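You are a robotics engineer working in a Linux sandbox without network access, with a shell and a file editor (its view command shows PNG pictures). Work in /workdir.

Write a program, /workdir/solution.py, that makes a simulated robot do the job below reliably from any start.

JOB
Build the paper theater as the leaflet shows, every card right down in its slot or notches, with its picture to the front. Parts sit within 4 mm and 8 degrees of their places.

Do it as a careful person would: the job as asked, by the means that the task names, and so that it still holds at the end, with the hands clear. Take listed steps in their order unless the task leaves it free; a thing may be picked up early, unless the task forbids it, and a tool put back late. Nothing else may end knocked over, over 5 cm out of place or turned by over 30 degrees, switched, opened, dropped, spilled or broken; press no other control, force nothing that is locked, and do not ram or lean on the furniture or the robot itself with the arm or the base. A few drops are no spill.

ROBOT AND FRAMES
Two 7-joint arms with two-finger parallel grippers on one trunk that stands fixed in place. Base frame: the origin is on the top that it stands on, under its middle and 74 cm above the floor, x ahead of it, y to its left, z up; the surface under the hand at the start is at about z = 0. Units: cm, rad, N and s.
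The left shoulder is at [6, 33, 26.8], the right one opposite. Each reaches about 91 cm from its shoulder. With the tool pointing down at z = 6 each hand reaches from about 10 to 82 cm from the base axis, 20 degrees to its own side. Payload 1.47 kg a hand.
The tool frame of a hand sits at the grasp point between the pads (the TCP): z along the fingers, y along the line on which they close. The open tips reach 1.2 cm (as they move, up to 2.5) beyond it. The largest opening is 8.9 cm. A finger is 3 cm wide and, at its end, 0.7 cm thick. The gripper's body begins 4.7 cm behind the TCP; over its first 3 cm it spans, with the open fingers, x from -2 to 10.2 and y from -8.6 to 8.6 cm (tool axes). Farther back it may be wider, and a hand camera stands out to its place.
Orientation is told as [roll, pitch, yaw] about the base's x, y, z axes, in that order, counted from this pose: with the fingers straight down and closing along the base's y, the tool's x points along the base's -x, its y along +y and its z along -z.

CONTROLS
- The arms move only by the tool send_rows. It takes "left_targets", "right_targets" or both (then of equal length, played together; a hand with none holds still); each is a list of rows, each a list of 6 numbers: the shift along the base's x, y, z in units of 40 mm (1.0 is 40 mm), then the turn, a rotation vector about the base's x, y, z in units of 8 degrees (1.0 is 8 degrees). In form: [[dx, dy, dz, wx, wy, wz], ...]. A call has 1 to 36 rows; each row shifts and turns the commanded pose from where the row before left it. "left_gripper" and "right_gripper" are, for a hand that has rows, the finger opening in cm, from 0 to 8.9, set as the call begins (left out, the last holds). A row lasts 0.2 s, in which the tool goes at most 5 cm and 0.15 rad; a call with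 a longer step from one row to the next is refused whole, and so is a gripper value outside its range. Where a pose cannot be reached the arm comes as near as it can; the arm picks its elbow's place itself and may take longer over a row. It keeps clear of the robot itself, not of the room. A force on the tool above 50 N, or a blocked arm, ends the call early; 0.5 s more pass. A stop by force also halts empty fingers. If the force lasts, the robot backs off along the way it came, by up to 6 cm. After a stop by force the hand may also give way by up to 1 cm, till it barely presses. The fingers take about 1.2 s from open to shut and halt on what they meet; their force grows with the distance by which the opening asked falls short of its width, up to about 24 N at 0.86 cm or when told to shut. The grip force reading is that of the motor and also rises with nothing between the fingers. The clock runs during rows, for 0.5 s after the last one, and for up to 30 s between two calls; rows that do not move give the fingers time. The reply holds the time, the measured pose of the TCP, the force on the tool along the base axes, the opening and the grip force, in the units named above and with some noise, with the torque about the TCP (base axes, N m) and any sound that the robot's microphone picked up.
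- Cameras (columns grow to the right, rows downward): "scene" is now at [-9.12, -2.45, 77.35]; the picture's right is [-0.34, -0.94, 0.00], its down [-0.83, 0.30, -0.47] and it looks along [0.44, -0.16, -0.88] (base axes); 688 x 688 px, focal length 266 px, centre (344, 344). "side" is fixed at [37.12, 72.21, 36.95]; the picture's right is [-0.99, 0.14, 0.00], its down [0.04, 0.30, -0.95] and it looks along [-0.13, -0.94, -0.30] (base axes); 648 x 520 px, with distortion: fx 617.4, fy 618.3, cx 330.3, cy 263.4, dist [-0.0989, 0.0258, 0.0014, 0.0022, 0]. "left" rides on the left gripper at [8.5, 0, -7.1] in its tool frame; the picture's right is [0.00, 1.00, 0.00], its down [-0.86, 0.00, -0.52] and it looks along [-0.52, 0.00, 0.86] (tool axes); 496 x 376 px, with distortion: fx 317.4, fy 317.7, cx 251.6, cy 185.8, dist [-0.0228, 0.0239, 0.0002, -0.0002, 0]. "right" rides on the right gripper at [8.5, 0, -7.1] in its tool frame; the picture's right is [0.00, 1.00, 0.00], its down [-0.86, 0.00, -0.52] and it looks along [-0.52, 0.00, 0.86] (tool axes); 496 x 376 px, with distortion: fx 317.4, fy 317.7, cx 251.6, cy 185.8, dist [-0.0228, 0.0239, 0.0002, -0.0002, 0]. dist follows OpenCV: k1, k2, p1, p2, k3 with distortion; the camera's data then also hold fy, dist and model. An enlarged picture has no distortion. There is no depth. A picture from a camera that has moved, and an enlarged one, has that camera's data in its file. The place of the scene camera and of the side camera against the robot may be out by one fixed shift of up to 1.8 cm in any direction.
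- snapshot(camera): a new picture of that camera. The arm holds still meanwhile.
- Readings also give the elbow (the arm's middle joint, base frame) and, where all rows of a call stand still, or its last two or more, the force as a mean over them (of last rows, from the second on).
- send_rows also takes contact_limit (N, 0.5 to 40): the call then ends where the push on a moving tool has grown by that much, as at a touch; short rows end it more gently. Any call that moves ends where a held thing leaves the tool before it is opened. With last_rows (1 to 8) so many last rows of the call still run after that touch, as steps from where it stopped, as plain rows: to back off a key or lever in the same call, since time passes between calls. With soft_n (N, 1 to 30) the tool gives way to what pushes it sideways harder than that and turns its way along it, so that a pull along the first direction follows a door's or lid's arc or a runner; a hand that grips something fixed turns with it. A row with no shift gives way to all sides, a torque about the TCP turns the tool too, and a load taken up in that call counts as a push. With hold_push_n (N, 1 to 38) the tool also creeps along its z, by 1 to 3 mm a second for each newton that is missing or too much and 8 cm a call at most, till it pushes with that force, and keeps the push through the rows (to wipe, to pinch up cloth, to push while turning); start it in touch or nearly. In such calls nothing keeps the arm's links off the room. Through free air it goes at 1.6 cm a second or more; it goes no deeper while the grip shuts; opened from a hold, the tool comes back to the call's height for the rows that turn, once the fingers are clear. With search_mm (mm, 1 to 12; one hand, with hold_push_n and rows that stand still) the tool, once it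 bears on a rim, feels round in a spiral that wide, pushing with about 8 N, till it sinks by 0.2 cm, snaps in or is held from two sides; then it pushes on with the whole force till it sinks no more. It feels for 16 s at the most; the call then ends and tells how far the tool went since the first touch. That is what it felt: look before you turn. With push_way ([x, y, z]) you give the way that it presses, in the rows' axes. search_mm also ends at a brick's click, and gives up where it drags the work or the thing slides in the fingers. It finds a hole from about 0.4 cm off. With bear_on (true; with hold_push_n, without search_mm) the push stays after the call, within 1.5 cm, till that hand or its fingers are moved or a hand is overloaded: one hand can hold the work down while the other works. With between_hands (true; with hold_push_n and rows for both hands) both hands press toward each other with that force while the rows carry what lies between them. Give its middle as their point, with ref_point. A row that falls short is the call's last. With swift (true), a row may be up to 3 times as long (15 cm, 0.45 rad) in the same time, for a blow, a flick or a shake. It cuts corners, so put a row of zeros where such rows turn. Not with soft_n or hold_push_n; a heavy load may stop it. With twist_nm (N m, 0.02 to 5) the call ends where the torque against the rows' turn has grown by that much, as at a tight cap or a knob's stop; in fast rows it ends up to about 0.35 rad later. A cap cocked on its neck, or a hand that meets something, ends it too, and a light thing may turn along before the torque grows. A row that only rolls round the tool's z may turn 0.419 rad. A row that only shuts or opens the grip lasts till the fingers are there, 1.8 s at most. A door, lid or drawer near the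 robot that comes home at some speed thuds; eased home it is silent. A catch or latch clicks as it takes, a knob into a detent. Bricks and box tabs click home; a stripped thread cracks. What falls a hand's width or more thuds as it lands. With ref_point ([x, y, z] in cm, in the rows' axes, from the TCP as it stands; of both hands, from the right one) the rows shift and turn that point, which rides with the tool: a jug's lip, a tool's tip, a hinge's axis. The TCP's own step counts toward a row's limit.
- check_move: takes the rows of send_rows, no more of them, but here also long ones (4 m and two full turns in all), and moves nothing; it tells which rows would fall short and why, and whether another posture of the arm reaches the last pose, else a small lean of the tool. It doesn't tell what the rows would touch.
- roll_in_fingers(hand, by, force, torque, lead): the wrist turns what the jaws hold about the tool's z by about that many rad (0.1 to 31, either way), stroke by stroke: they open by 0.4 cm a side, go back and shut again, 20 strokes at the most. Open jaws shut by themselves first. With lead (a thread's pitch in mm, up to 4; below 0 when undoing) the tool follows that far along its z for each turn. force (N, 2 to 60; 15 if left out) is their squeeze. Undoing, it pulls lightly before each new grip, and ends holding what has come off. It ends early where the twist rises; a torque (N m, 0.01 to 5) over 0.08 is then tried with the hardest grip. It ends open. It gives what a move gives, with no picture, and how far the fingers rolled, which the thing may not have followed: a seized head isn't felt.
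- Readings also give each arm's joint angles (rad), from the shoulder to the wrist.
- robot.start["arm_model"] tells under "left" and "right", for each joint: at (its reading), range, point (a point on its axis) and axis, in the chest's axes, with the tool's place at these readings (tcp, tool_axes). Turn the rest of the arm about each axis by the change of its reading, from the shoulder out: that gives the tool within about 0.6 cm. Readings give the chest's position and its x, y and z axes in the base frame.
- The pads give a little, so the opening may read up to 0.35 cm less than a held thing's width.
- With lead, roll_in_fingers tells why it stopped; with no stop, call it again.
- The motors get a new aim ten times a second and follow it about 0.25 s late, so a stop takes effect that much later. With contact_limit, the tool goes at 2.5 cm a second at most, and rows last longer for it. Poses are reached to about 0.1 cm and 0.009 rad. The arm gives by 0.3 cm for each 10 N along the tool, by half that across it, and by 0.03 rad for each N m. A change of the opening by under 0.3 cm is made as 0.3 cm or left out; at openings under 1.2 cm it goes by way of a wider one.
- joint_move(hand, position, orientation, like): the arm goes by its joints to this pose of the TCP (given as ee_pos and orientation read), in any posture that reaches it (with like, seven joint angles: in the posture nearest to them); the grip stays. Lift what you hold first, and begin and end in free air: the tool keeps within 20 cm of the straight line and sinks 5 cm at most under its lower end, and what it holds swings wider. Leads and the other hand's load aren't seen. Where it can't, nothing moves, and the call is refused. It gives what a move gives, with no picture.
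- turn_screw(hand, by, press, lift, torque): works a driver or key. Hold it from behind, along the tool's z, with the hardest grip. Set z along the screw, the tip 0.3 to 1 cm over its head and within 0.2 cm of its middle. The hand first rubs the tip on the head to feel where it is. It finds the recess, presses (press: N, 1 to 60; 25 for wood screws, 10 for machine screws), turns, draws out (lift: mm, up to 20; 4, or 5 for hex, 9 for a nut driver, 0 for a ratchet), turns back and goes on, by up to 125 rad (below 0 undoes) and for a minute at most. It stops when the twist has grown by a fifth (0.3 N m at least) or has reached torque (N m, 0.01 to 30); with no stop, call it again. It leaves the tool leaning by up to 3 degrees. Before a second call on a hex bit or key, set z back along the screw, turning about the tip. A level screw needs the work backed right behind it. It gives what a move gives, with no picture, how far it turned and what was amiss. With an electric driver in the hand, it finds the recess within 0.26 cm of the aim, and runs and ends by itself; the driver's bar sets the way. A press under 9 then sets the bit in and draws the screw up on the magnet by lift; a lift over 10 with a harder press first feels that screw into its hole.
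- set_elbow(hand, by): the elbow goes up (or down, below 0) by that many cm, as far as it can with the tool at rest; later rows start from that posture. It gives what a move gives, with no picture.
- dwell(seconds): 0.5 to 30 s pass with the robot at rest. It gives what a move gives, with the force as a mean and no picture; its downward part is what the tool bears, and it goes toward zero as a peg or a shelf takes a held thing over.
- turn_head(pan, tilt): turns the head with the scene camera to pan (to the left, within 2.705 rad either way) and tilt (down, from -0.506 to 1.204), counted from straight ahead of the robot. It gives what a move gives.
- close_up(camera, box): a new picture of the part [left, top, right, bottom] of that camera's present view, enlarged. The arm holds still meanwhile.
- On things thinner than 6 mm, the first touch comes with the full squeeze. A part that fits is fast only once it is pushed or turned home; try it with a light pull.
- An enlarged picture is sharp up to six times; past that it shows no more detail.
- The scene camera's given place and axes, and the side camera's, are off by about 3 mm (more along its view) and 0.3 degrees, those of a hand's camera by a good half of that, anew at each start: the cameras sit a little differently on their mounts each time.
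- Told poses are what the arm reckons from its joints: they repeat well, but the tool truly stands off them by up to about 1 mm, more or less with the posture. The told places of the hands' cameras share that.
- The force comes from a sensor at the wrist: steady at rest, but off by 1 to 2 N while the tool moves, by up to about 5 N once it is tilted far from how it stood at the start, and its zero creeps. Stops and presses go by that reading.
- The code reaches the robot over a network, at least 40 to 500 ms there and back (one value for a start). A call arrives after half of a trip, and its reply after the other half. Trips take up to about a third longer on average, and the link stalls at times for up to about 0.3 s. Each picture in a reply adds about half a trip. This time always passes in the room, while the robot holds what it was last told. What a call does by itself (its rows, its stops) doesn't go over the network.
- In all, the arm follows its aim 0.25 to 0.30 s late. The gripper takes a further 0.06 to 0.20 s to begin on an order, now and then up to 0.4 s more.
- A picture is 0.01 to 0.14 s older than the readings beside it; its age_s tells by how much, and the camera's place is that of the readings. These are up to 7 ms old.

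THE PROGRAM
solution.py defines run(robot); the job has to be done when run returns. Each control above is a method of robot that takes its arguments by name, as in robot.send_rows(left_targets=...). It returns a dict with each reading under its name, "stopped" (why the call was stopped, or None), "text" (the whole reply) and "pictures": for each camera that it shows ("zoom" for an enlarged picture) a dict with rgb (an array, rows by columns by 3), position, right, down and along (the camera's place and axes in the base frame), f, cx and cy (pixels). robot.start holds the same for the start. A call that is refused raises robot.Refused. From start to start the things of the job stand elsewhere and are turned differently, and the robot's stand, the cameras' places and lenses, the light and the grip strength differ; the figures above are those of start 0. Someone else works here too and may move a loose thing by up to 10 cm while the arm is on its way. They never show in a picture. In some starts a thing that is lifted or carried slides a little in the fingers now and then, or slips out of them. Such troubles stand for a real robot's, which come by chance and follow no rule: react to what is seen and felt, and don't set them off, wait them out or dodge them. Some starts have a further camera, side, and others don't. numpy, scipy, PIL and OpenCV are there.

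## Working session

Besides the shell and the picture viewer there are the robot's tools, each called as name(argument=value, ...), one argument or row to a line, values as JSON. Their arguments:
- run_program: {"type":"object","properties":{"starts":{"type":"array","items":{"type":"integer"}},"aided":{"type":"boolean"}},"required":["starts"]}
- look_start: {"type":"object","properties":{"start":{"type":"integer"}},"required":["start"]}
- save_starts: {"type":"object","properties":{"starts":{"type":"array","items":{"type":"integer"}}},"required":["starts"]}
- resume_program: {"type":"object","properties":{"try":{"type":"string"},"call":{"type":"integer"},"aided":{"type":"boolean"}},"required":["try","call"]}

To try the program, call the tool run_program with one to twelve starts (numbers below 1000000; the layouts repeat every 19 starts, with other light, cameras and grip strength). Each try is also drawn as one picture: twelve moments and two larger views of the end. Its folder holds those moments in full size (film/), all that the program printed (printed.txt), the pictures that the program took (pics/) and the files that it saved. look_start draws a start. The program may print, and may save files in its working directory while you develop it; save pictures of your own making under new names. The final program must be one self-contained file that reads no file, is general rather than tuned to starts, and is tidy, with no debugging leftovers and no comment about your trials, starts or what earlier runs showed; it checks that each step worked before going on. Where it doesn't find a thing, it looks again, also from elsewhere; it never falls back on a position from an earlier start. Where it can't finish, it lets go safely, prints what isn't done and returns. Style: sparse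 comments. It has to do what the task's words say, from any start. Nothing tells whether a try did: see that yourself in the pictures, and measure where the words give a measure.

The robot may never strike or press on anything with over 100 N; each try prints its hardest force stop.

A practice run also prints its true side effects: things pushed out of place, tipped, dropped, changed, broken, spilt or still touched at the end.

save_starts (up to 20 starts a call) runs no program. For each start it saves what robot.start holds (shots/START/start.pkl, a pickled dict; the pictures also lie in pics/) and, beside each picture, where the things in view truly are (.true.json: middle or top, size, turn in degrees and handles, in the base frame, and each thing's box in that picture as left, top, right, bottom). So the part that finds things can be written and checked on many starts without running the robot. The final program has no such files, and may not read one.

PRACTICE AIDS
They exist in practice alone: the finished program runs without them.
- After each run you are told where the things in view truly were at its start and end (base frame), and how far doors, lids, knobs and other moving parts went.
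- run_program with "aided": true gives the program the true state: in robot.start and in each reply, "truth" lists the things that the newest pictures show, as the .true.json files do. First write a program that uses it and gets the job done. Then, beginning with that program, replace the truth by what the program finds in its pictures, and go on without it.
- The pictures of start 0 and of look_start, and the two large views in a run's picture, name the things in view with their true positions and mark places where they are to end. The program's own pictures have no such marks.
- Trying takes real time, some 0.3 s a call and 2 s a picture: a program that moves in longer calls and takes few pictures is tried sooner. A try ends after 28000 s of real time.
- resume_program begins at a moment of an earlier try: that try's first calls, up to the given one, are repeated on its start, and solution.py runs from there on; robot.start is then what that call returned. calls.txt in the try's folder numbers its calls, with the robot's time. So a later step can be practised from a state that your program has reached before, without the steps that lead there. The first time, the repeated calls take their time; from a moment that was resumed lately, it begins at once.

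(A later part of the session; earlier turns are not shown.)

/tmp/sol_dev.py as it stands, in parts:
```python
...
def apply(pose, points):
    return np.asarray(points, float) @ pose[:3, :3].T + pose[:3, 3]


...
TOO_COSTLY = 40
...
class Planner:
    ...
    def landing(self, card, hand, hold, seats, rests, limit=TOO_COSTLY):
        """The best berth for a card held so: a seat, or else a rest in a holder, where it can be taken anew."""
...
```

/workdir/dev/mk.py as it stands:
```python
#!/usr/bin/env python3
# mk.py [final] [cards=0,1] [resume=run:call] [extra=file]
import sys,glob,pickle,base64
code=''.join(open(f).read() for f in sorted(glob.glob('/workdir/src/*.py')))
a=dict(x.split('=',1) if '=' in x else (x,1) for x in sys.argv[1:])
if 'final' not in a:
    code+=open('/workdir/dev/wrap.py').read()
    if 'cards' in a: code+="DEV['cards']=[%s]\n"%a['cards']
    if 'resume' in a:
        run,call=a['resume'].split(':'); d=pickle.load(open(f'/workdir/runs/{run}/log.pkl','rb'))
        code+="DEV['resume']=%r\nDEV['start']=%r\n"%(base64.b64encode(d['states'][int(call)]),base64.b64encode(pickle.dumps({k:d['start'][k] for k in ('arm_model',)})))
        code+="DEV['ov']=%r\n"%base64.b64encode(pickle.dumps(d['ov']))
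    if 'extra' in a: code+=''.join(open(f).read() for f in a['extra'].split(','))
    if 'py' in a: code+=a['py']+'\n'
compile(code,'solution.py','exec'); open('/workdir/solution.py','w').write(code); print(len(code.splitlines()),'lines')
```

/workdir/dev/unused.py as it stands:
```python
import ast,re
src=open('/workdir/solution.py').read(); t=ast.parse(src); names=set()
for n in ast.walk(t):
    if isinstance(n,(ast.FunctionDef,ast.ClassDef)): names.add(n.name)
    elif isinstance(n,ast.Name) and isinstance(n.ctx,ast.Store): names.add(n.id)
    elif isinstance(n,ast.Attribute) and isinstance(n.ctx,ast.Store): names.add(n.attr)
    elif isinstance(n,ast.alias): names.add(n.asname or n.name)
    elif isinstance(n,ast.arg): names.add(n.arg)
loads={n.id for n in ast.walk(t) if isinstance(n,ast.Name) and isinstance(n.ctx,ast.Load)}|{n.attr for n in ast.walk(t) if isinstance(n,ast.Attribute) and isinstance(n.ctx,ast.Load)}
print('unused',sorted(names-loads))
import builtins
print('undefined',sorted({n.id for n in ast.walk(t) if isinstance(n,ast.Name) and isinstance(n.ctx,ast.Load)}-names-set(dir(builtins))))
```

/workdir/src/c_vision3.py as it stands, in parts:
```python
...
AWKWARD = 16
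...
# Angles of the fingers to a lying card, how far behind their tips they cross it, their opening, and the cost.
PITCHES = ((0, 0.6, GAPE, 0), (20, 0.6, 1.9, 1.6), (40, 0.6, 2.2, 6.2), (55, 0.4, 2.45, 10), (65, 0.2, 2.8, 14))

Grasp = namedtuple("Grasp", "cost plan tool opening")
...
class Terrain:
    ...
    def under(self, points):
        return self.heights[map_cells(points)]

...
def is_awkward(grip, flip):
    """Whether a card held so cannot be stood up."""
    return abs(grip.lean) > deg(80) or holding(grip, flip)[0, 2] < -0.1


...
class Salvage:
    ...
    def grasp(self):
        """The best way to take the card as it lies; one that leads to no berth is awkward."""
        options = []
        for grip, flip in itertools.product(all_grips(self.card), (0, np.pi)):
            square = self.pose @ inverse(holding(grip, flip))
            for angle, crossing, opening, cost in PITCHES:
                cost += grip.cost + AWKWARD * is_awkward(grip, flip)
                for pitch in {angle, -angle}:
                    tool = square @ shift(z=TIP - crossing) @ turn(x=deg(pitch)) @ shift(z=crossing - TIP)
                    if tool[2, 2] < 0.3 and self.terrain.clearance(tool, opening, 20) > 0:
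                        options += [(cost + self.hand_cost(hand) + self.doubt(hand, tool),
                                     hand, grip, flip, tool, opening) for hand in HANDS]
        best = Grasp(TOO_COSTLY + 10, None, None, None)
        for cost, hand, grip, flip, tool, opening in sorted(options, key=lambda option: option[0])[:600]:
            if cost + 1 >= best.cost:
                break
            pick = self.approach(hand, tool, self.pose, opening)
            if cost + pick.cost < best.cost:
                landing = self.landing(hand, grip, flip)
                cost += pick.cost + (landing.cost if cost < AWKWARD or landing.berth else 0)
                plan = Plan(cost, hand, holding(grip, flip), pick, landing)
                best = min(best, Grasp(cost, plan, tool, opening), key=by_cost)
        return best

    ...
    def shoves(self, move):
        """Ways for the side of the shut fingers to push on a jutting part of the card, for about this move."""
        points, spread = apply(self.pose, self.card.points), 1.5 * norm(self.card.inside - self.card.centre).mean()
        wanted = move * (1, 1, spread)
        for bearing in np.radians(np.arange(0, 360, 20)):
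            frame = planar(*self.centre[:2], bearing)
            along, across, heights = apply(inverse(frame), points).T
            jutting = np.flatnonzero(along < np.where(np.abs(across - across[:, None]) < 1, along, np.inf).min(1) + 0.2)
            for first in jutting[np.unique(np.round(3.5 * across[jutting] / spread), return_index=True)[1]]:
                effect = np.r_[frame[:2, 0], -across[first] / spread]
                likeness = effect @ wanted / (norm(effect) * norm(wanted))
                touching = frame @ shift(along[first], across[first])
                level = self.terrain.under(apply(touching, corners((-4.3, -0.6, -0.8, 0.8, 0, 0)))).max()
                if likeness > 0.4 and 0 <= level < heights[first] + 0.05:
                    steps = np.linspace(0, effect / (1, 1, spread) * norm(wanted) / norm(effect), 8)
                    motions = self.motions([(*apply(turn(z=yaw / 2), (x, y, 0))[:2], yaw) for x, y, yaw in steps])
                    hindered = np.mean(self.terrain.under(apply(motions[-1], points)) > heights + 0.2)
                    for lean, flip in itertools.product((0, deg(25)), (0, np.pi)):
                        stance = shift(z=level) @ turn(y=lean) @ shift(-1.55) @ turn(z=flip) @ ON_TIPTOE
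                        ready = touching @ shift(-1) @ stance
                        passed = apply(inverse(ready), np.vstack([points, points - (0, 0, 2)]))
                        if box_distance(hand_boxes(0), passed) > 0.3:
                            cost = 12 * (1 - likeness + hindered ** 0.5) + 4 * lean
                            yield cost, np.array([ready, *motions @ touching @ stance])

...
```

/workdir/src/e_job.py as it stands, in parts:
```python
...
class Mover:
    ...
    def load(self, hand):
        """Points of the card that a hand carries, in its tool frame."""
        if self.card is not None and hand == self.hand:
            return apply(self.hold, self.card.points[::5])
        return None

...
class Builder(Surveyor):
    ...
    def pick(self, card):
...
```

```bash
cd /workdir; grep -v "line ok\|look (" runs/072_start135/log.txt | cut -c1-190 | head -150
```

```text
>> recover stage arch #0 t0
  #10 verdict n3 r1.35 l0.29 c(50.7 25.2 1.2) n[ 0.13 -0.    0.99] up[ 0.99 -0.02 -0.13] mid [50.4 25.2  1.2] T[50.4, 25.2, 1.1] y-91 t98
  grasp left c30.2 lean 75 tip(8.6 4.7) pitch -65 z[-0.24 -0.4  -0.88] -> None
  slide None
   STOP #16 send_rows stopped in row 2 (left hand): the held thing left the tool; the commanded pose is now the measured one
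  #17 shut False 2.82 [-0.8, 0.1, -0.6]
   ! #18 advance: Trouble the fingers did not close on the fallen card
>> recover stage arch #18 t787
  #26 verdict n2 r1.42 l0.34 c(50.6 24.3 1.3) n[ 0.13 -0.    0.99] up[ 0.99 -0.02 -0.13] mid [50.4 24.3  1.3] T[50.4, 24.3, 1.1] y-91 t98
  grasp left c36.0 lean 75 tip(8.6 4.7) pitch -65 z[-0.24 -0.4  -0.88] -> None
  slide None
  #33 shut False 2.82 [-1.1, -0.2, -0.2]
   ! #34 advance: Trouble the fingers did not close on the fallen card
>> recover stage arch #34 t838
  #42 verdict n2 r1.39 l0.39 c(50.6 23.0 1.3) n[0.13 0.   0.99] up[ 0.99  0.   -0.13] mid [50.4 23.   1.3] T[50.4, 23.0, 1.1] y-90 t98
  grasp left c36.3 lean -165 tip(-9.0 3.1) pitch -40 z[ 0.65  0.2  -0.73] -> None
  slide None
  #48 shut True 1.12 [0.2, -0.9, 2.6]
    picture False front toward camera True
    picture False front toward camera True
    picture True front toward camera True
    picture True front toward camera True
    picture False front toward camera False
    picture True front toward camera False
    picture True front toward camera False
    picture False front toward camera True
    picture False front toward camera True
    picture True front toward camera True
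    picture True front toward camera True
    picture False front toward camera False
    picture True front toward camera False
    picture True front toward camera False
  #60 show q0.95 d [-0.033 -0.064] 0.00° raw [-0.   -0.32]
   SOUND #66 heard thud
  #68 laid down [12.005 20.003  0.   ]
>> recover stage arch #68 t944
  #75 verdict n2 r1.44 l0.42 c(12.6 19.5 0.2) n[-0. -0.  1.] up[-0.48  0.88  0.  ] mid [12.7 19.3  0.2] T[12.6, 19.2, 0.2] y29 t90
  no grasp
  slide left c8.0 n5 press lean 0 edge -5.24 turn 0 to c(11.8 15.9 0.2) n[-0. -0.  1.] up[-0.48  0.88  0.  ]
    #80 line STOP z2.75 err [-0.   -0.03 -1.5 ] [-2.  2. -2.] F [-0.5, 0.0, 0.5] 0.0 6
    #82 wiped err [ 0.12 -0.03 -0.02] [-1. -8. -0.] F [0.7, 5.0, 13.7]
>> recover stage arch #84 t994
  #95 verdict n3 r1.38 l0.36 c(11.9 15.7 0.2) n[-0.  0.  1.] up[-0.48  0.88 -0.  ] mid [12.  15.5  0.2] T[11.9, 15.6, 0.2] y28 t90
  no grasp
  slide left c17.3 n9 shove lean 25 edge -5.24 turn 12 to c(13.6 9.6 0.2) n[-0.  0.  1.] up[-0.65  0.76 -0.  ]
    #100 line STOP z2.85 err [-0.56  0.   -1.36] [ 2. -2.  1.] F [-0.9, -0.6, 0.6] 0.0 6
    #105 wiped err [-0.05  0.01  0.13] [-1.  2. -0.] F [-1.7, 0.7, 0.8]
>> recover stage arch #107 t1065
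  #111 found theater base (27.71 -4.22 3.72°)
  #120 verdict n3 r1.34 l0.35 c(14.2 9.4 0.2) n[ 0.01 -0.   -1.  ] up[-0.56  0.83 -0.01] mid [14.3  9.2  0.2] T[14.2, 9.2, 0.2] y34 t90
  no grasp
  slide left c6.9 n5 press lean 0 edge -5.24 turn -0 to c(12.8 12.9 0.2) n[ 0.01 -0.   -1.  ] up[-0.56  0.83 -0.01]
    #125 line STOP z2.75 err [-0.02 -0.01 -1.38] [-3. -3. -0.] F [-0.8, 0.1, -0.1] 0.0 6
    #127 wiped err [ 0.28 -0.34 -0.15] [-11.  -3.   0.] F [0.8, -3.0, 8.9]
>> recover stage arch #129 t1131
  #140 verdict n3 r1.48 l0.41 c(12.8 12.9 0.2) n[ 0. -0. -1.] up[-0.56  0.83 -0.  ] mid [12.9 12.7  0.2] T[12.9, 12.7, 0.2] y34 t90
  no grasp
  slide left c16.2 n2 press lean 0 edge -5.24 turn -0 to c(12.1 13.4 0.2) n[ 0. -0. -1.] up[-0.56  0.83 -0.  ]
    #145 line STOP z2.76 err [-0.04 -0.04 -1.51] [-0.  2.  3.] F [-0.7, -0.3, 0.8] 0.0 6
    #147 wiped err [ 0.21 -0.32 -0.02] [-9. -6.  9.] F [1.7, -1.3, 10.2]
>> recover stage arch #149 t1191
  #161 verdict n3 r1.47 l0.42 c(12.3 13.4 0.2) n[ 0. -0. -1.] up[-0.56  0.83 -0.  ] mid [12.4 13.2  0.2] T[12.3, 13.3, 0.2] y34 t90
  no grasp
  slide left c19.9 n4 shove lean 0 edge -5.24 turn 8 to c(11.1 15.2 0.2) n[ 0. -0. -1.] up[-0.67  0.74 -0.  ]
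    #166 line STOP z2.46 err [-0.    0.04 -1.51] [-0. -2. -0.] F [-0.7, -0.1, 0.3] 0.0 6
    #169 wiped err [ 0.02 -0.03  0.09] [ 2.  1. -1.] F [-0.8, 0.0, -0.1]
>> recover stage arch #171 t1260
  #178 verdict n2 r1.49 l0.42 c(11.0 14.7 0.2) n[-0. -0.  1.] up[-0.7   0.71  0.  ] mid [11.2 14.5  0.2] T[11.1, 14.5, 0.2] y44 t90
  no grasp
  slide left c16.5 n2 press lean 0 edge -5.24 turn 0 to c(11.0 14.1 0.2) n[-0. -0.  1.] up[-0.7   0.71  0.  ]
    #183 line STOP z2.77 err [ 0.04 -0.02 -1.52] [-2. -2. -2.] F [-1.2, 0.3, 0.4] 0.0 6
    #185 wiped err [ 0.08  0.07 -0.02] [-2.  0. -5.] F [-0.7, 5.0, 13.8]
>> recover stage arch #187 t1310
  #196 verdict n2 r1.42 l0.42 c(11.0 14.2 0.1) n[ 0.  0. -1.] up[-0.69  0.72  0.  ] mid [11.2 14.   0.1] T[11.2, 14.0, 0.2] y44 t90
  no grasp
  slide left c17.1 n2 press lean 0 edge -5.24 turn 0 to c(11.0 13.6 0.1) n[ 0.  0. -1.] up[-0.69  0.72  0.  ]
    #201 line STOP z2.77 err [-0.02  0.03 -1.52] [-2. -6. -2.] F [-0.8, 0.1, 0.6] 0.0 6
    #203 wiped err [ 0.03  0.04 -0.01] [ 3.  5. -0.] F [-0.3, 4.6, 13.6]
>> recover stage arch #205 t1364
  #213 verdict n2 r1.38 l0.38 c(11.0 13.7 0.1) n[-0. -0.  1.] up[-0.69  0.72  0.  ] mid [11.1 13.5  0.1] T[11.1, 13.5, 0.2] y44 t90
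  no grasp
  slide right c15.9 n9 shove lean 0 edge -5.24 turn 8 to c(4.8 15.5 0.1) n[-0. -0.  1.] up[-0.79  0.62  0.  ]
    #221 line STOP z2.44 err [-0.01 -0.01 -1.49] [ 0.  2. -0.] F [0.4, 0.3, 0.5] 0.0 6
    #223 wiped err [0.03 0.04 0.06] [3. 3. 2.] F [0.8, 0.1, -0.1]
   SHORT #225 row 8 (row 8: the arm would meet the other arm; short by 1.5 cm and 0.0 rad)
>> recover stage arch #225 t1431
  #235 verdict n2 r1.32 l0.37 c(5.0 14.7 0.1) n[ 0. -0.  1.] up[-0.85  0.52  0.  ] mid [ 5.2 14.6  0.1] T[5.2, 14.5, 0.2] y59 t90
  grasp left c14.9 lean 30 tip(8.5 13.1) pitch -40 z[ 0.77 -0.02 -0.64] -> theater base
  slide left c7.2 n6 press lean 0 edge -5.24 turn 0 to c(9.2 13.8 0.1) n[ 0. -0.  1.] up[-0.85  0.52  0.  ]
    #240 line STOP z2.77 err [-0.01  0.02 -1.52] [ 0. -5.  0.] F [-0.7, -0.1, 0.3] 0.0 6
    #242 wiped err [-0.17 -0.13 -0.01] [-4.  2. -3.] F [-4.7, 0.2, 11.7]
>> recover stage arch #244 t1489
  #252 verdict n2 r1.39 l0.39 c(9.1 13.7 0.1) n[-0.  0. -1.] up[-0.86  0.52  0.  ] mid [ 9.3 13.5  0.1] T[9.3, 13.5, 0.2] y59 t90
  no grasp
  slide right c9.5 n9 shove lean 0 edge -5.24 turn 3 to c(5.5 14.9 0.1) n[-0.  0. -1.] up[-0.88  0.48  0.  ]
    #260 line STOP z2.43 err [ 0.05 -0.01 -1.48] [ 2.  2. -0.] F [0.3, -0.3, 1.1] 0.0 6
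    #262 wiped err [-0.08  0.    0.03] [ 2.  7. -3.] F [0.5, 0.1, 0.1]
>> recover stage arch #264 t1554
  #273 verdict n2 r1.33 l0.45 c(5.6 14.9 0.1) n[-0.  0. -1.] up[-0.91  0.41  0.  ] mid [ 5.8 14.8  0.1] T[5.8, 14.8, 0.2] y66 t90
  no grasp
  slide left c9.0 n10 press lean 25 edge -5.24 turn 0 to c(-3.1 17.0 0.1) n[-0.  0. -1.] up[-0.91  0.41  0.  ]
    #278 line STOP z3.15 err [ 0.67  0.04 -1.43] [-0. -0. -3.] F [-0.8, 0.1, 0.4] 0.0 6
    #280 wiped err [ 0.24 -0.37  0.01] [-8. -5. -1.] F [4.0, 0.0, 11.6]
>> recover stage arch #282 t1615
  #287 verdict n1 r0.35 l0.04 c(-12.4 16.6 0.1) n[-0.  0. -1.] up[-1.  0.  0.] mid [-12.2  16.6   0.1] T[-2.7, 16.6, 0.2] y66 t90
  #292 verdict n2 r0.36 l0.05 c(-9.7 19.4 9.7) n[0.68 0.73 0.11] up[ 0.73 -0.68  0.02] mid [-9.8 19.6  9.7] T[-2.7, 16.6, 0.2] y66 t90
  #296 verdict n3 r0.37 l0.03 c(-11.5 14.5 7.3) n[0.73 0.68 0.02] up[ 0.02  0.01 -1.  ] mid [-11.6  14.5   7.5] T[-2.7, 16.6, 0.2] y66 t90
  #297 verdict n3 r0.37 l0.03 c(-11.5 14.5 7.3) n[0.73 0.68 0.02] up[ 0.02  0.01 -1.  ] mid [-11.6  14.5   7.5] T[-2.7, 16.6, 0.2] y66 t90
  #305 verdict n2 r0.97 l0.28 c(-2.9 16.8 -0.0) n[ 0. -0.  1.] up[-0.91  0.41  0.  ] mid [-2.7 16.7 -0. ] T[-2.7, 16.6, 0.2] y66 t90
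  #309 verdict n3 r0.97 l0.32 c(-2.9 16.6 0.1) n[ 0. -0. -1.] up[-0.91  0.41 -0.  ] mid [-2.7 16.5  0.1] T[-2.7, 16.6, 0.2] y66 t90
  grasp left c2.0 lean 0 tip(0.0 10.3) pitch -0 z[ 0.91 -0.41  0.  ] -> theater base
    #316 line STOP z0.12 err [-0.02  0.03 -0.28] [ 0. -2. -2.] F [0.0, 1.4, 0.4] 1.73 4
  #318 shut True 0.29 [0.9, 1.2, 1.3]
    picture False front toward camera False
    picture False front toward camera False
    picture True front toward camera False
    picture True front toward camera False
    picture False front toward camera True
    picture True front toward camera True
    picture True front toward camera True
    picture False front toward camera False
    picture False front toward camera False
    picture True front toward camera False
    picture True front toward camera False
    picture False front toward camera True
    picture True front toward camera True
    picture True front toward camera True
  #330 show q0.98 d [ 0.043 -0.419] 0.24° raw [ 0.1  -0.14]
   ! #335 look: Moved the theater base is not where it was
  #339 found theater base (28.25 -4.28 3.75°)
  #343 show q0.98 d [ 0.271 -1.589] -1.10° raw [ 0.33 -1.34]
  fed -0.09
  #373 inspected views 5 night 0.63+0.25/458 hill 0.91+0.21/374 pine 0.49+0.03/169 cottage 0.75+0.20/158 hedgehog 0.72+0.06/90 toadstool 0.53-0.01/55 fence 0.41+0.08/224 stage 0.75+0.15/462 
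== left rail #373 t1834 right cost 0.8 lean 0 u -0.0
  #385 show q1.00 d [-0.166 -0.361] -0.23° raw [-0.21 -0.24]
    #391 line STOP z13.23 err [ 0.15 -0.03  1.03] [-5. -7.  3.] F [0.0, 0.0, -0.6] 0.29 8
  fed -0.03
== right rail #395 t1882 right cost 0.2 lean 0 u -0.0
  #407 show q0.97 d [-0.049 -0.467] -0.46° raw [-0.07 -0.32]
  fed -0.04
  #436 inspected views 5 night 0.68+0.26/379 hill 0.89+0.15/352 pine 0.46+0.02/151 cottage 0.74+0.21/142 hedgehog 0.73+0.03/89 toadstool 0.52-0.01/55 fence 0.36+0.04/226 stage 0.84+0.04/386 
== moon hanger #436 t1954 right cost 0.0 lean 0 u -0.0
  #448 show q0.81 d [-0.061  0.014] 0.40° raw [-0.06  0.17]
    #454 line STOP z9.50 err [0.09 0.07 0.5 ] [ 2. -4. -1.] F [-0.4, 0.3, 0.2] 0.26 8
  fed 0.20
== cloud hanger #457 t2000 left cost 0.0 lean 0 u -0.0
  #471 show q0.90 d [0.053 0.006] -0.43° raw [0.11 0.26]
  fed 0.01
  #500 inspected views 5 night 0.61+0.22/378 hill 0.82+0.12/175 pine 0.63+0.06/78 cottage 0.68+0.17/83 hedgehog 0.67+0.06/55 toadstool 0.48-0.05/30 fence 0.32+0.04/223 stage 0.86+0.03/386 le
TRUTH bad=0: night 0.02 0.01 0.00 y-0 t0 | hill -0.05 0.01 0.05 y-0 t0 | pine -0.03 0.03 -0.05 y-0 t1 | cottage -0.01 -0.03 0.05 y-0 t0 | hedgehog -0.19 -0.01 -0.00 y-0 t0 | toadstool 0.03 0
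```

View /workdir/runs/072_start135/film.png

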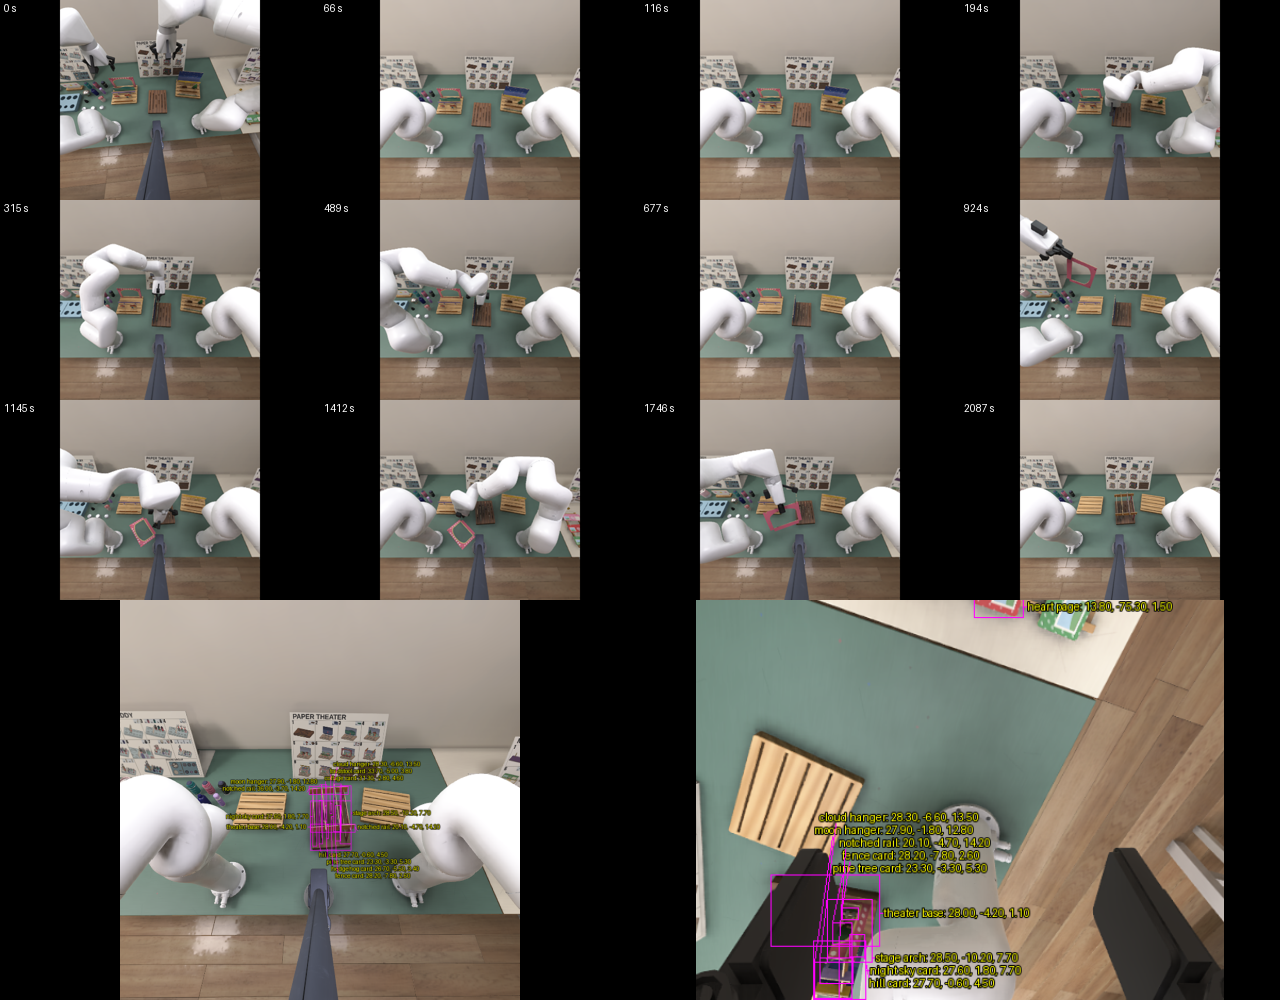

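```bash
cd /workdir && export OMP_NUM_THREADS=1 && python3 - <<'E'
import pickle,numpy as np
d=pickle.load(open('runs/072_start135/log.pkl','rb'))
for n,name,k,r in d['log']:
    b=[(t['centre'],t['yaw']) for t in r.get('truth',[]) if t['name']=='theater base']
    if 93<=n<=109 or 120<=n<=131 or 141<=n<=151: print(n,name,len(k.get('left_targets',[])),k.get('contact_limit'),r.get('left_ee_pos'),r.get('left_orientation'),r.get('left_ft_force'),(r.get('stopped') or '')[:60],r.get('heard'),b)
last=None
for n,name,k,r in d['log']:
    b=[(t['centre'],t['yaw']) for t in r.get('truth',[]) if t['name']=='theater base']
    if b and b!=last: print(n,b); last=b
E
```

```text
93 joint_move 0 None [12.27, 20.36, 24.52] [-0.002, 0.002, -1.637] [-0.7, 0.1, -0.4]  None [([26.4, -2.2, 1.1], -4.0)]
94 send_rows 1 None [12.28, 20.34, 24.53] [-0.002, 0.002, -1.639] [-0.5, 0.1, -0.3]  None [([26.4, -2.2, 1.1], -4.0)]
95 snapshot 0 None None None None  None [([26.4, -2.2, 1.1], -4.0)]
96 send_rows 3 None [12.28, 20.34, 24.52] [-0.002, 0.002, -1.639] [-0.7, 0.1, -0.4]  None [([26.4, -2.2, 1.1], -4.0)]
97 joint_move 0 None [5.81, 21.54, 22.49] [-0.002, -0.438, 1.74] [-0.6, -0.3, 0.0]  None [([26.4, -2.2, 1.1], -4.0)]
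98 send_rows 36 5 [5.77, 21.59, 4.9] [-0.003, -0.438, 1.744] [-0.8, -0.2, 0.1]  None [([26.4, -2.2, 1.1], -4.0)]
99 send_rows 1 5 [5.76, 21.6, 4.89] [-0.003, -0.438, 1.744] [-0.8, -0.1, -0.1]  None [([26.4, -2.2, 1.1], -4.0)]
100 send_rows 36 6 [5.78, 21.51, 2.85] [-0.001, -0.438, 1.744] [-0.9, -0.6, 0.6] stopped in row 24 (left hand): the force on the tool changed None [([26.4, -2.2, 1.1], -4.0)]
101 send_rows 2 None [5.78, 21.5, 2.96] [-0.001, -0.438, 1.744] [-0.5, -0.4, -0.1]  None [([26.4, -2.2, 1.1], -4.0)]
102 send_rows 32 4 [6.19, 16.6, 2.94] [0.004, -0.436, 1.868] [-0.7, -0.2, -0.1] stopped in row 21 (left hand): the force on the tool changed None [([26.6, -2.4, 1.1], -3.0)]
103 send_rows 13 4 [6.24, 16.2, 2.93] [0.003, -0.435, 1.885] [-0.6, -0.4, 0.1] stopped in row 4 (left hand): the force on the tool changed  None [([26.8, -2.7, 1.1], -2.0)]
104 send_rows 12 4 [6.53, 14.63, 2.9] [-0.002, -0.436, 1.934] [-0.6, -0.3, 0.0] stopped in row 9 (left hand): the force on the tool changed  None [([27.5, -3.6, 1.1], 2.0)]
105 send_rows 5 4 [6.74, 13.16, 3.01] [0.002, -0.436, 1.96] [-1.7, 0.7, 0.8]  None [([28.0, -4.2, 1.1], 4.0)]
106 send_rows 4 None [6.79, 13.17, 4.96] [0.002, -0.435, 1.96] [-0.8, -0.2, 0.0]  None [([28.0, -4.2, 1.1], 4.0)]
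107 send_rows 7 None [6.77, 13.23, 22.22] [0.002, -0.433, 1.96] [-0.6, -0.2, -0.2]  None [([28.0, -4.2, 1.1], 4.0)]
108 joint_move 0 None [30.93, 32.28, 34.47] [0.059, -0.154, -3.027] [-0.7, 0.0, -0.5]  None [([28.0, -4.2, 1.1], 4.0)]
109 joint_move 0 None [15.18, 60.74, 43.32] [0.002, 0.005, -1.89] [-0.7, -0.2, -0.4]  None [([28.0, -4.2, 1.1], 4.0)]
120 snapshot 0 None None None None  None [([28.0, -4.2, 1.1], 4.0)]
121 send_rows 3 None [17.64, 18.23, 22.58] [-0.004, -0.262, -1.942] [-0.7, 0.2, -0.5]  None [([28.0, -4.2, 1.1], 4.0)]
122 joint_move 0 None [22.64, 8.36, 22.49] [-0.002, 0.0, -1.047] [-0.7, 0.1, -0.4]  None [([28.0, -4.2, 1.1], 4.0)]
123 send_rows 36 5 [22.64, 8.39, 4.9] [-0.003, 0.002, -1.047] [-0.9, 0.0, -0.3]  None [([28.0, -4.2, 1.1], 4.0)]
124 send_rows 1 5 [22.65, 8.38, 4.92] [-0.003, 0.002, -1.047] [-0.9, 0.0, -0.3]  None [([28.0, -4.2, 1.1], 4.0)]
125 send_rows 36 6 [22.63, 8.35, 2.75] [0.003, -0.003, -1.047] [-0.8, 0.1, -0.1] stopped in row 23 (left hand): the force on the tool changed None [([28.0, -4.2, 1.1], 4.0)]
126 send_rows 2 None [22.63, 8.33, 2.71] [0.005, 0.0, -1.047] [-4.9, 8.3, 19.3]  None [([28.0, -4.2, 1.1], 4.0)]
127 send_rows 15 24 [21.5, 11.56, 2.72] [-0.003, -0.011, -1.047] [0.8, -3.0, 8.9]  None [([28.0, -4.2, 1.1], 4.0)]
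128 send_rows 5 None [21.22, 11.95, 4.39] [-0.002, 0.0, -1.047] [-0.8, 0.0, -0.3]  None [([28.0, -4.2, 1.1], 4.0)]
129 send_rows 8 None [21.13, 11.89, 22.27] [-0.002, -0.002, -1.049] [-0.6, 0.1, -0.1]  None [([28.0, -4.2, 1.1], 4.0)]
130 joint_move 0 None [15.24, 60.73, 43.31] [0.003, 0.003, -1.887] [-0.6, 0.0, -0.3]  None [([28.0, -4.2, 1.1], 4.0)]
131 close_up 0 None None None None  None [([28.0, -4.2, 1.1], 4.0)]
141 send_rows 3 None [12.73, 17.09, 24.47] [-0.004, 0.002, -1.504] [-0.7, -0.1, -0.3]  None [([28.0, -4.2, 1.1], 4.0)]
142 joint_move 0 None [15.74, 8.57, 22.48] [0.0, 0.0, -0.527] [-0.8, 0.0, -0.1]  None [([28.0, -4.2, 1.1], 4.0)]
143 send_rows 36 5 [15.74, 8.53, 4.7] [0.0, 0.002, -0.527] [-0.7, -0.1, 0.0]  None [([28.0, -4.2, 1.1], 4.0)]
144 send_rows 1 5 [15.73, 8.55, 4.75] [0.0, 0.0, -0.527] [-0.8, -0.1, -0.2]  None [([28.0, -4.2, 1.1], 4.0)]
145 send_rows 36 6 [15.75, 8.49, 2.76] [0.0, 0.002, -0.527] [-0.7, -0.3, 0.8] stopped in row 24 (left hand): the force on the tool changed None [([28.0, -4.2, 1.1], 4.0)]
146 send_rows 2 None [15.75, 8.48, 2.72] [0.002, 0.0, -0.527] [-2.3, 6.2, 15.8]  None [([28.0, -4.2, 1.1], 4.0)]
147 send_rows 4 24 [15.28, 8.79, 2.73] [-0.005, -0.01, -0.515] [1.7, -1.3, 10.2]  None [([28.0, -4.2, 1.1], 4.0)]
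148 send_rows 5 None [15.03, 9.17, 4.34] [-0.002, -0.004, -0.518] [-0.7, -0.1, -0.4]  None [([28.0, -4.2, 1.1], 4.0)]
149 send_rows 8 None [15.02, 9.22, 22.29] [-0.002, -0.002, -0.518] [-0.7, -0.1, -0.5]  None [([28.0, -4.2, 1.1], 4.0)]
150 joint_move 0 None [33.0, 37.24, 34.57] [-0.035, -0.026, 2.032] [-0.6, -0.1, -0.1]  None [([28.0, -4.2, 1.1], 4.0)]
151 joint_move 0 None [15.24, 60.75, 43.3] [0.002, 0.002, -1.894] [-0.5, 0.1, -0.1]  None [([28.0, -4.2, 1.1], 4.0)]
1 [([26.4, -2.2, 1.1], -4.0)]
102 [([26.6, -2.4, 1.1], -3.0)]
103 [([26.8, -2.7, 1.1], -2.0)]
104 [([27.5, -3.6, 1.1], 2.0)]
105 [([28.0, -4.2, 1.1], 4.0)]
```

```bash
cd /workdir && export OMP_NUM_THREADS=1 && python3 - <<'E'
import sys; sys.path.insert(0,'dev'); from ed import *
sub('c_vision3.py','(55, 0.4, 2.45, 10), (65, 0.2, 2.8, 14))','(55, 0.4, 2.45, 9), (65, 0.2, 2.8, 13))')
sub('c_vision3.py','''(landing.cost if cost < AWKWARD or landing.berth else 0)''','''(0 if is_awkward(grip, flip) else landing.cost)''')
sub('c_vision3.py','''Grasp(TOO_COSTLY + 10, None''','''Grasp(TOO_COSTLY + AWKWARD, None''')
sub('c_vision3.py','''            if cost + pick.cost < best.cost:
''','''            if pick.cost < min(best.cost - cost, TOO_COSTLY - 10):
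''')
sub('c_vision3.py','''                    hindered = np.mean(self.terrain.under(apply(motions[-1], points)) > heights + 0.2)
''','''                    hindered = np.mean([self.terrain.under(apply(one, points)) > heights + 0.2 for one in motions], 1)
                    motions = motions[:max(np.argmax(np.r_[hindered > hindered[0], True]) + 1, 3)]
''')
sub('c_vision3.py','hindered ** 0.5','hindered[-1] ** 0.5')
E
python3 dev/t_135.py | tail -n +18 | head -5; python3 dev/mk.py resume=070_start135:327 cards=7
```

```text
  grasp left c38.5 lean 120 tip(9.0 3.8) pitch 55 z[ 0.19  0.49 -0.85] -> None
3.1507105827331543
  slide None
    left [48.4 34.   1.3] [-0.24 -0.4  -0.88] [ 1.  -0.3 -0.1] 2.8 5.5 gap 0.05 box 0.37
    left [47.2 33.9  1.5] [-0.24 -0.4  -0.88] [ 1.  -0.3 -0.1] 2.8 99.0 gap 0.21 box 0.32
2776 lines
```

resume_program(
  try="070_start135",
  call=327,
  aided=true,
)

```text
start 135: the program ran to its end; ended at 1395 s after 239 calls; force stops 0; side effects: none; picture: runs/073_start135/film.png
truly, at the start (base frame, cm): theater base middle [26.0, -2.0, 1.1], turned -4.0 degrees; night sky card middle [43.3, -31.2, 7.5], turned -102.0 degrees; hill card middle [38.7, 25.5, 4.3], turned -91.0 degrees; pine tree card middle [35.0, -34.8, 5.2], turned -102.0 degrees; cottage card middle [31.4, 21.7, 4.4], turned -91.0 degrees; hedgehog card middle [36.9, -25.5, 3.2], turned -102.0 degrees; toadstool card middle [31.6, 30.7, 3.6], turned -91.0 degrees; fence card middle [29.0, -28.3, 2.4], turned -102.0 degrees; stage arch middle [42.5, 25.5, 7.5], turned -91.0 degrees; notched rail middle [27.9, 25.7, 2.2], turned -91.0 degrees; notched rail middle [32.5, -29.0, 2.2], turned -102.0 degrees; moon hanger middle [39.6, -30.5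, 4.0], turned -102.0 degrees; cloud hanger middle [35.1, 25.6, 3.3], turned -91.0 degrees; card holder middle [35.1, 25.6, 0.9], turned -91.0 degrees; mini mister middle [38.3, 43.5, 4.1], turned -90.0 degrees; stamp scrubber middle [31.3, 43.5, 3.1], turned -60.0 degrees
truly, at the end (base frame, cm): theater base middle [26.6, -2.4, 1.1], turned -4.0 degrees; night sky card middle [27.0, 3.6, 7.7], turned -4.0 degrees; hill card middle [26.8, 1.2, 4.5], turned -4.0 degrees; pine tree card middle [22.1, -0.9, 5.4], turned -4.0 degrees; cottage card middle [30.0, -1.5, 4.6], turned -4.0 degrees; hedgehog card middle [25.1, -3.5, 3.4], turned -4.0 degrees; toadstool card middle [32.0, -4.0, 3.8], turned -4.0 degrees; fence card middle [26.3, -6.0, 2.6], turned -4.0 degrees; stage arch middle [26.2, -8.4, 7.7], turned -4.0 degrees; notched rail middle [27.9, 25.7, 2.2], turned -91.0 degrees; notched rail middle [32.5, -29.0, 2.2], turned -101.0 degrees; moon hanger middle [39.6, -30.5, 4.0], turned -102.0 degrees; cloud hanger middle [35.1, 25.6, 3.3], turned -91.0 degrees; dauber cap middle [24.3, 57.5, 1.0], turned 90.0 degrees; dauber cap middle [24.3, 50.5, 1.0], turned 90.0 degrees; heart page middle [13.8, -75.3, 1.5], turned -88.0 degrees
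Not finished, because a card has left its place and could no TRUTH bad=4: night -0.03 0.01 0.00 y0 t0 | hill -0.06 0.01 0 END t1395 calls 239 pics 38 cpu 133
```

```bash
cd /workdir; grep -v "line \|look (\|picture\|>> rec\|no grasp\|wiped" runs/073_start135/log.txt | cut -c1-170 | head -70; python3 - <<'E'
import pickle
d=pickle.load(open('runs/073_start135/log.pkl','rb')); last=None
for n,name,k,r in d['log']:
    b=[(t['centre'],t['yaw']) for t in r.get('truth',[]) if t['name']=='theater base']
    if b and b!=last: print(n,b); last=b
E
```

```text
  #10 verdict n3 r1.34 l0.27 c(50.7 25.2 1.2) n[ 0.13 -0.    0.99] up[ 0.99 -0.02 -0.13] mid [50.4 25.2  1.2] T[50.4, 25.2, 1.1] y-91 t98
  grasp left c38.6 lean -120 tip(-9.0 3.8) pitch -55 z[ 0.19  0.49 -0.85] -> None
  slide None
  #16 shut True 1.28 [-1.2, -0.7, 2.6]
  #28 show q0.99 d [0.706 1.077] -0.00° raw [0.46 0.99]
  #33 laid down [ 7.985 16.016  0.   ]
  #41 verdict n2 r1.40 l0.38 c(11.0 17.2 0.1) n[ 0.  0. -1.] up[-0.53  0.85 -0.  ] mid [11.1 17.   0.1] T[11.1, 17.0, 0.2] y32 t90
  slide left c15.8 n3 press lean 0 edge -5.24 turn 0 to c(10.9 15.6 0.1) n[ 0.  0. -1.] up[-0.53  0.85 -0.  ]
  #59 verdict n2 r1.38 l0.39 c(10.9 15.5 0.1) n[ 0.  0. -1.] up[-0.54  0.84 -0.  ] mid [11.  15.3  0.1] T[11.0, 15.3, 0.2] y32 t90
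  slide left c17.1 n2 press lean 0 edge -5.24 turn 0 to c(10.3 14.7 0.1) n[ 0.  0. -1.] up[-0.54  0.84 -0.  ]
  #77 verdict n2 r1.32 l0.37 c(10.4 14.7 0.1) n[ 0.  0. -1.] up[-0.54  0.84 -0.  ] mid [10.6 14.5  0.1] T[10.5, 14.5, 0.2] y32 t90
  slide right c17.8 n5 shove lean 0 edge -5.24 turn 10 to c(7.6 16.8 0.1) n[ 0.  0. -1.] up[-0.67  0.74 -0.  ]
  #99 verdict n2 r1.31 l0.39 c(7.8 16.0 0.1) n[ 0.  0. -1.] up[-0.73  0.68 -0.  ] mid [ 7.9 15.9  0.1] T[7.9, 15.8, 0.2] y47 t90
  slide left c14.7 n9 shove lean 25 edge -5.24 turn 13 to c(11.3 11.2 0.1) n[ 0.  0. -1.] up[-0.87  0.5  -0.  ]
  #123 verdict n3 r1.31 l0.34 c(12.4 12.5 0.2) n[0.   0.01 1.  ] up[-0.85  0.52 -0.  ] mid [12.6 12.3  0.2] T[12.5, 12.4, 0.2] y59 t90
  slide right c9.0 n9 shove lean 0 edge -5.24 turn 12 to c(7.0 13.8 0.2) n[-0.    0.01  1.  ] up[-0.94  0.33 -0.  ]
   SHORT #135 row 8 (row 8: the arm would meet the other arm; short by 1.7 cm and 0.0 rad)
   REFUSED #136 joint_move right [ 0.37 -0.06  0.06  1.9  -0.02  1.3  -1.19] it found no way there; nothing moved
   REFUSED #137 joint_move right [ 0.82  0.06  0.07  1.89 -0.02  1.19 -1.42] it found no way there; nothing moved
  #149 verdict n2 r1.30 l0.34 c(7.8 13.0 0.1) n[0. 0. 1.] up[-0.98  0.2   0.  ] mid [ 8.  13.   0.1] T[7.9, 12.9, 0.2] y79 t90
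  slide right c8.7 n9 press lean 0 edge -5.24 turn -0 to c(0.8 15.8 0.1) n[0. 0. 1.] up[-0.98  0.2   0.  ]
   SHORT #161 row 7 (row 7: the arm would meet the other arm; short by 2.2 cm and 0.0 rad)
   SHORT #162 row 1 (row 1: the arm would meet the other arm; short by 2.3 cm and 0.0 rad)
  #168 verdict n1 r0.33 l0.02 c(-12.1 18.0 0.1) n[-0.  0.  1.] up[ 0.85 -0.52  0.  ] mid [-12.3  18.1   0.1] T[1.4, 15.9, 0.2] y77 t90
  #173 verdict n2 r0.98 l0.54 c(1.1 16.0 0.1) n[-0.  0.  1.] up[-0.97  0.22 -0.  ] mid [ 1.4 15.9  0.1] T[1.4, 15.9, 0.2] y77 t90
  grasp left c5.2 lean 15 tip(6.3 12.1) pitch 0 z[1.   0.04 0.  ] -> theater base
  #182 shut True 0.29 [0.7, 0.1, 1.3]
  #194 show q0.88 d [-0.038 -0.425] 0.00° raw [ 0.07 -0.24]
  fed 0.13
  press with left yaw 180 lean -0 tip [ 0.  0. 14.] cost 0.0
  pressed
  #236 inspected views 5 night 0.63+0.23/455 hill 0.90+0.21/375 pine 0.50+0.02/166 cottage 0.78+0.26/158 hedgehog 0.72+0.06/90 toadstool 0.54+0.00/55 fence 0.40+0.10/223 
Not finished, because a card has left its place and could not be put back. Not in place: left rail, right rail, moon hanger, cloud hanger.
TRUTH bad=4: night -0.03 0.01 0.00 y0 t0 | hill -0.06 0.01 0.05 y0 t0 | pine 0.01 -0.02 0.05 y0 t0 | cottage -0.07 -0.06 0.05 y0 t0 | hedgehog -0.22 -0.00 -0.00 y0 t0 | t
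END t1395 calls 239 pics 38 cpu 133
1 [([26.4, -2.2, 1.1], -4.0)]
108 [([26.5, -2.3, 1.1], -4.0)]
109 [([26.7, -2.3, 1.1], -4.0)]
110 [([26.7, -2.4, 1.1], -4.0)]
205 [([26.6, -2.4, 1.1], -4.0)]
```

```bash
cd /workdir && export OMP_NUM_THREADS=1 && cp -r src bak/src_v18 && python3 dev/mk.py final && awk 'length>120' solution.py; python3 dev/unused.py; diff -r bak/src_v17 src; grep -n "open(\|pickle\|truth\|print(" solution.py; cat dev/chk.py
```

```text
2582 lines
unused ['_', 'run']
undefined ['refusal', 'trouble']
diff -r bak/src_v17/c_vision2.py src/c_vision2.py
80a81,82
>         shade, table = colours[::2, ::2].mean(-1), (self.kinds == 0) & (self.strange < 0.5)
>         self.black = table & (shade < np.median(np.r_[shade[table], 0]) - 0.8)
diff -r bak/src_v17/c_vision3.py src/c_vision3.py
10a11,12
> # Angles of the fingers to a lying card, how far behind their tips they cross it, their opening, and the cost.
> PITCHES = ((0, 0.6, GAPE, 0), (20, 0.6, 1.9, 1.6), (40, 0.6, 2.2, 6.2), (55, 0.4, 2.45, 9), (65, 0.2, 2.8, 13))
54c56
<             in_sight, strange = sighting.at(MAP, sighting.strange)
---
>             in_sight, strange = sighting.at(MAP, np.where(sighting.black, 1, sighting.strange))
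167,173c169,176
<             for pitch, wider in ((0, 0), (20, 0.2), (-20, 0.2), (40, 0.5), (-40, 0.5)):
<                 cost = grip.cost + AWKWARD * is_awkward(grip, flip) + (pitch / 16) ** 2
<                 tool = square @ shift(z=TIP - 0.6) @ turn(x=deg(pitch)) @ shift(z=0.6 - TIP)
<                 if tool[2, 2] < 0.3 and self.terrain.clearance(tool, GAPE + wider, 20) > 0:
<                     options += [(cost + self.hand_cost(hand) + self.doubt(hand, tool),
<                                  hand, grip, flip, tool, GAPE + wider) for hand in HANDS]
<         best = Grasp(TOO_COSTLY, None, None, None)
---
>             for angle, crossing, opening, cost in PITCHES:
>                 cost += grip.cost + AWKWARD * is_awkward(grip, flip)
>                 for pitch in {angle, -angle}:
>                     tool = square @ shift(z=TIP - crossing) @ turn(x=deg(pitch)) @ shift(z=crossing - TIP)
>                     if tool[2, 2] < 0.3 and self.terrain.clearance(tool, opening, 20) > 0:
>                         options += [(cost + self.hand_cost(hand) + self.doubt(hand, tool),
>                                      hand, grip, flip, tool, opening) for hand in HANDS]
>         best = Grasp(TOO_COSTLY + AWKWARD, None, None, None)
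178c181
<             if cost + pick.cost < best.cost:
---
>             if pick.cost < min(best.cost - cost, TOO_COSTLY - 10):
180c183
<                 cost += pick.cost + (landing.cost if cost < AWKWARD or landing.berth else 0)
---
>                 cost += pick.cost + (0 if is_awkward(grip, flip) else landing.cost)
308c311,312
<                     hindered = np.mean(self.terrain.under(apply(motions[-1], points)) > heights + 0.2)
---
>                     hindered = np.mean([self.terrain.under(apply(one, points)) > heights + 0.2 for one in motions], 1)
>                     motions = motions[:max(np.argmax(np.r_[hindered > hindered[0], True]) + 1, 3)]
314c318
<                             cost = 12 * (1 - likeness + hindered ** 0.5) + 4 * lean
---
>                             cost = 12 * (1 - likeness + hindered[-1] ** 0.5) + 4 * lean
diff -r bak/src_v17/e_job.py src/e_job.py
81a82
> FIRST_LOOKS = ((30, -5), (30, 25), (28, -38), (34, -20), (24, 10))
171c172
<         for view in self.lookouts(near or [(30, -5), (30, 25), (28, -38)]):
---
>         for view in self.lookouts(near or FIRST_LOOKS):
2581:        print(f"Not finished, because {trouble}. Not in place: {missing}.")
import numpy as np,sys
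W=np.array([(0,6,7.7),(0,3.6,4.45),(-4.6,1.2,5.35),(3.4,1.2,4.55),(-1.2,-1.2,3.4),(5.6,-1.2,3.84),(0,-3.6,2.55),(0,-6,7.7),(-8,0,14.2),(8,0,14.2),(0,2.4,12.8),(0,-2.4,13.45)])
for l in sys.stdin:
    k,s=l.split(':')
    a=np.array([x.split() for x in s.split(';')],float); y=np.radians(a[0,3]); M=np.array([[np.cos(y),-np.sin(y),0],[np.sin(y),np.cos(y),0],[0,0,1]])
    e=np.linalg.norm((a[1:,:3]-(*a[0,:2],0))@M-W,axis=1); t=(a[1:,3]-a[0,3]+180)%360-180; t[8:10]=t[8:10]%180-90
    print(k,'max err %.1f mm (card %d), max turn %.0f'%(10*e.max(),e.argmax(),abs(t).max()))
```

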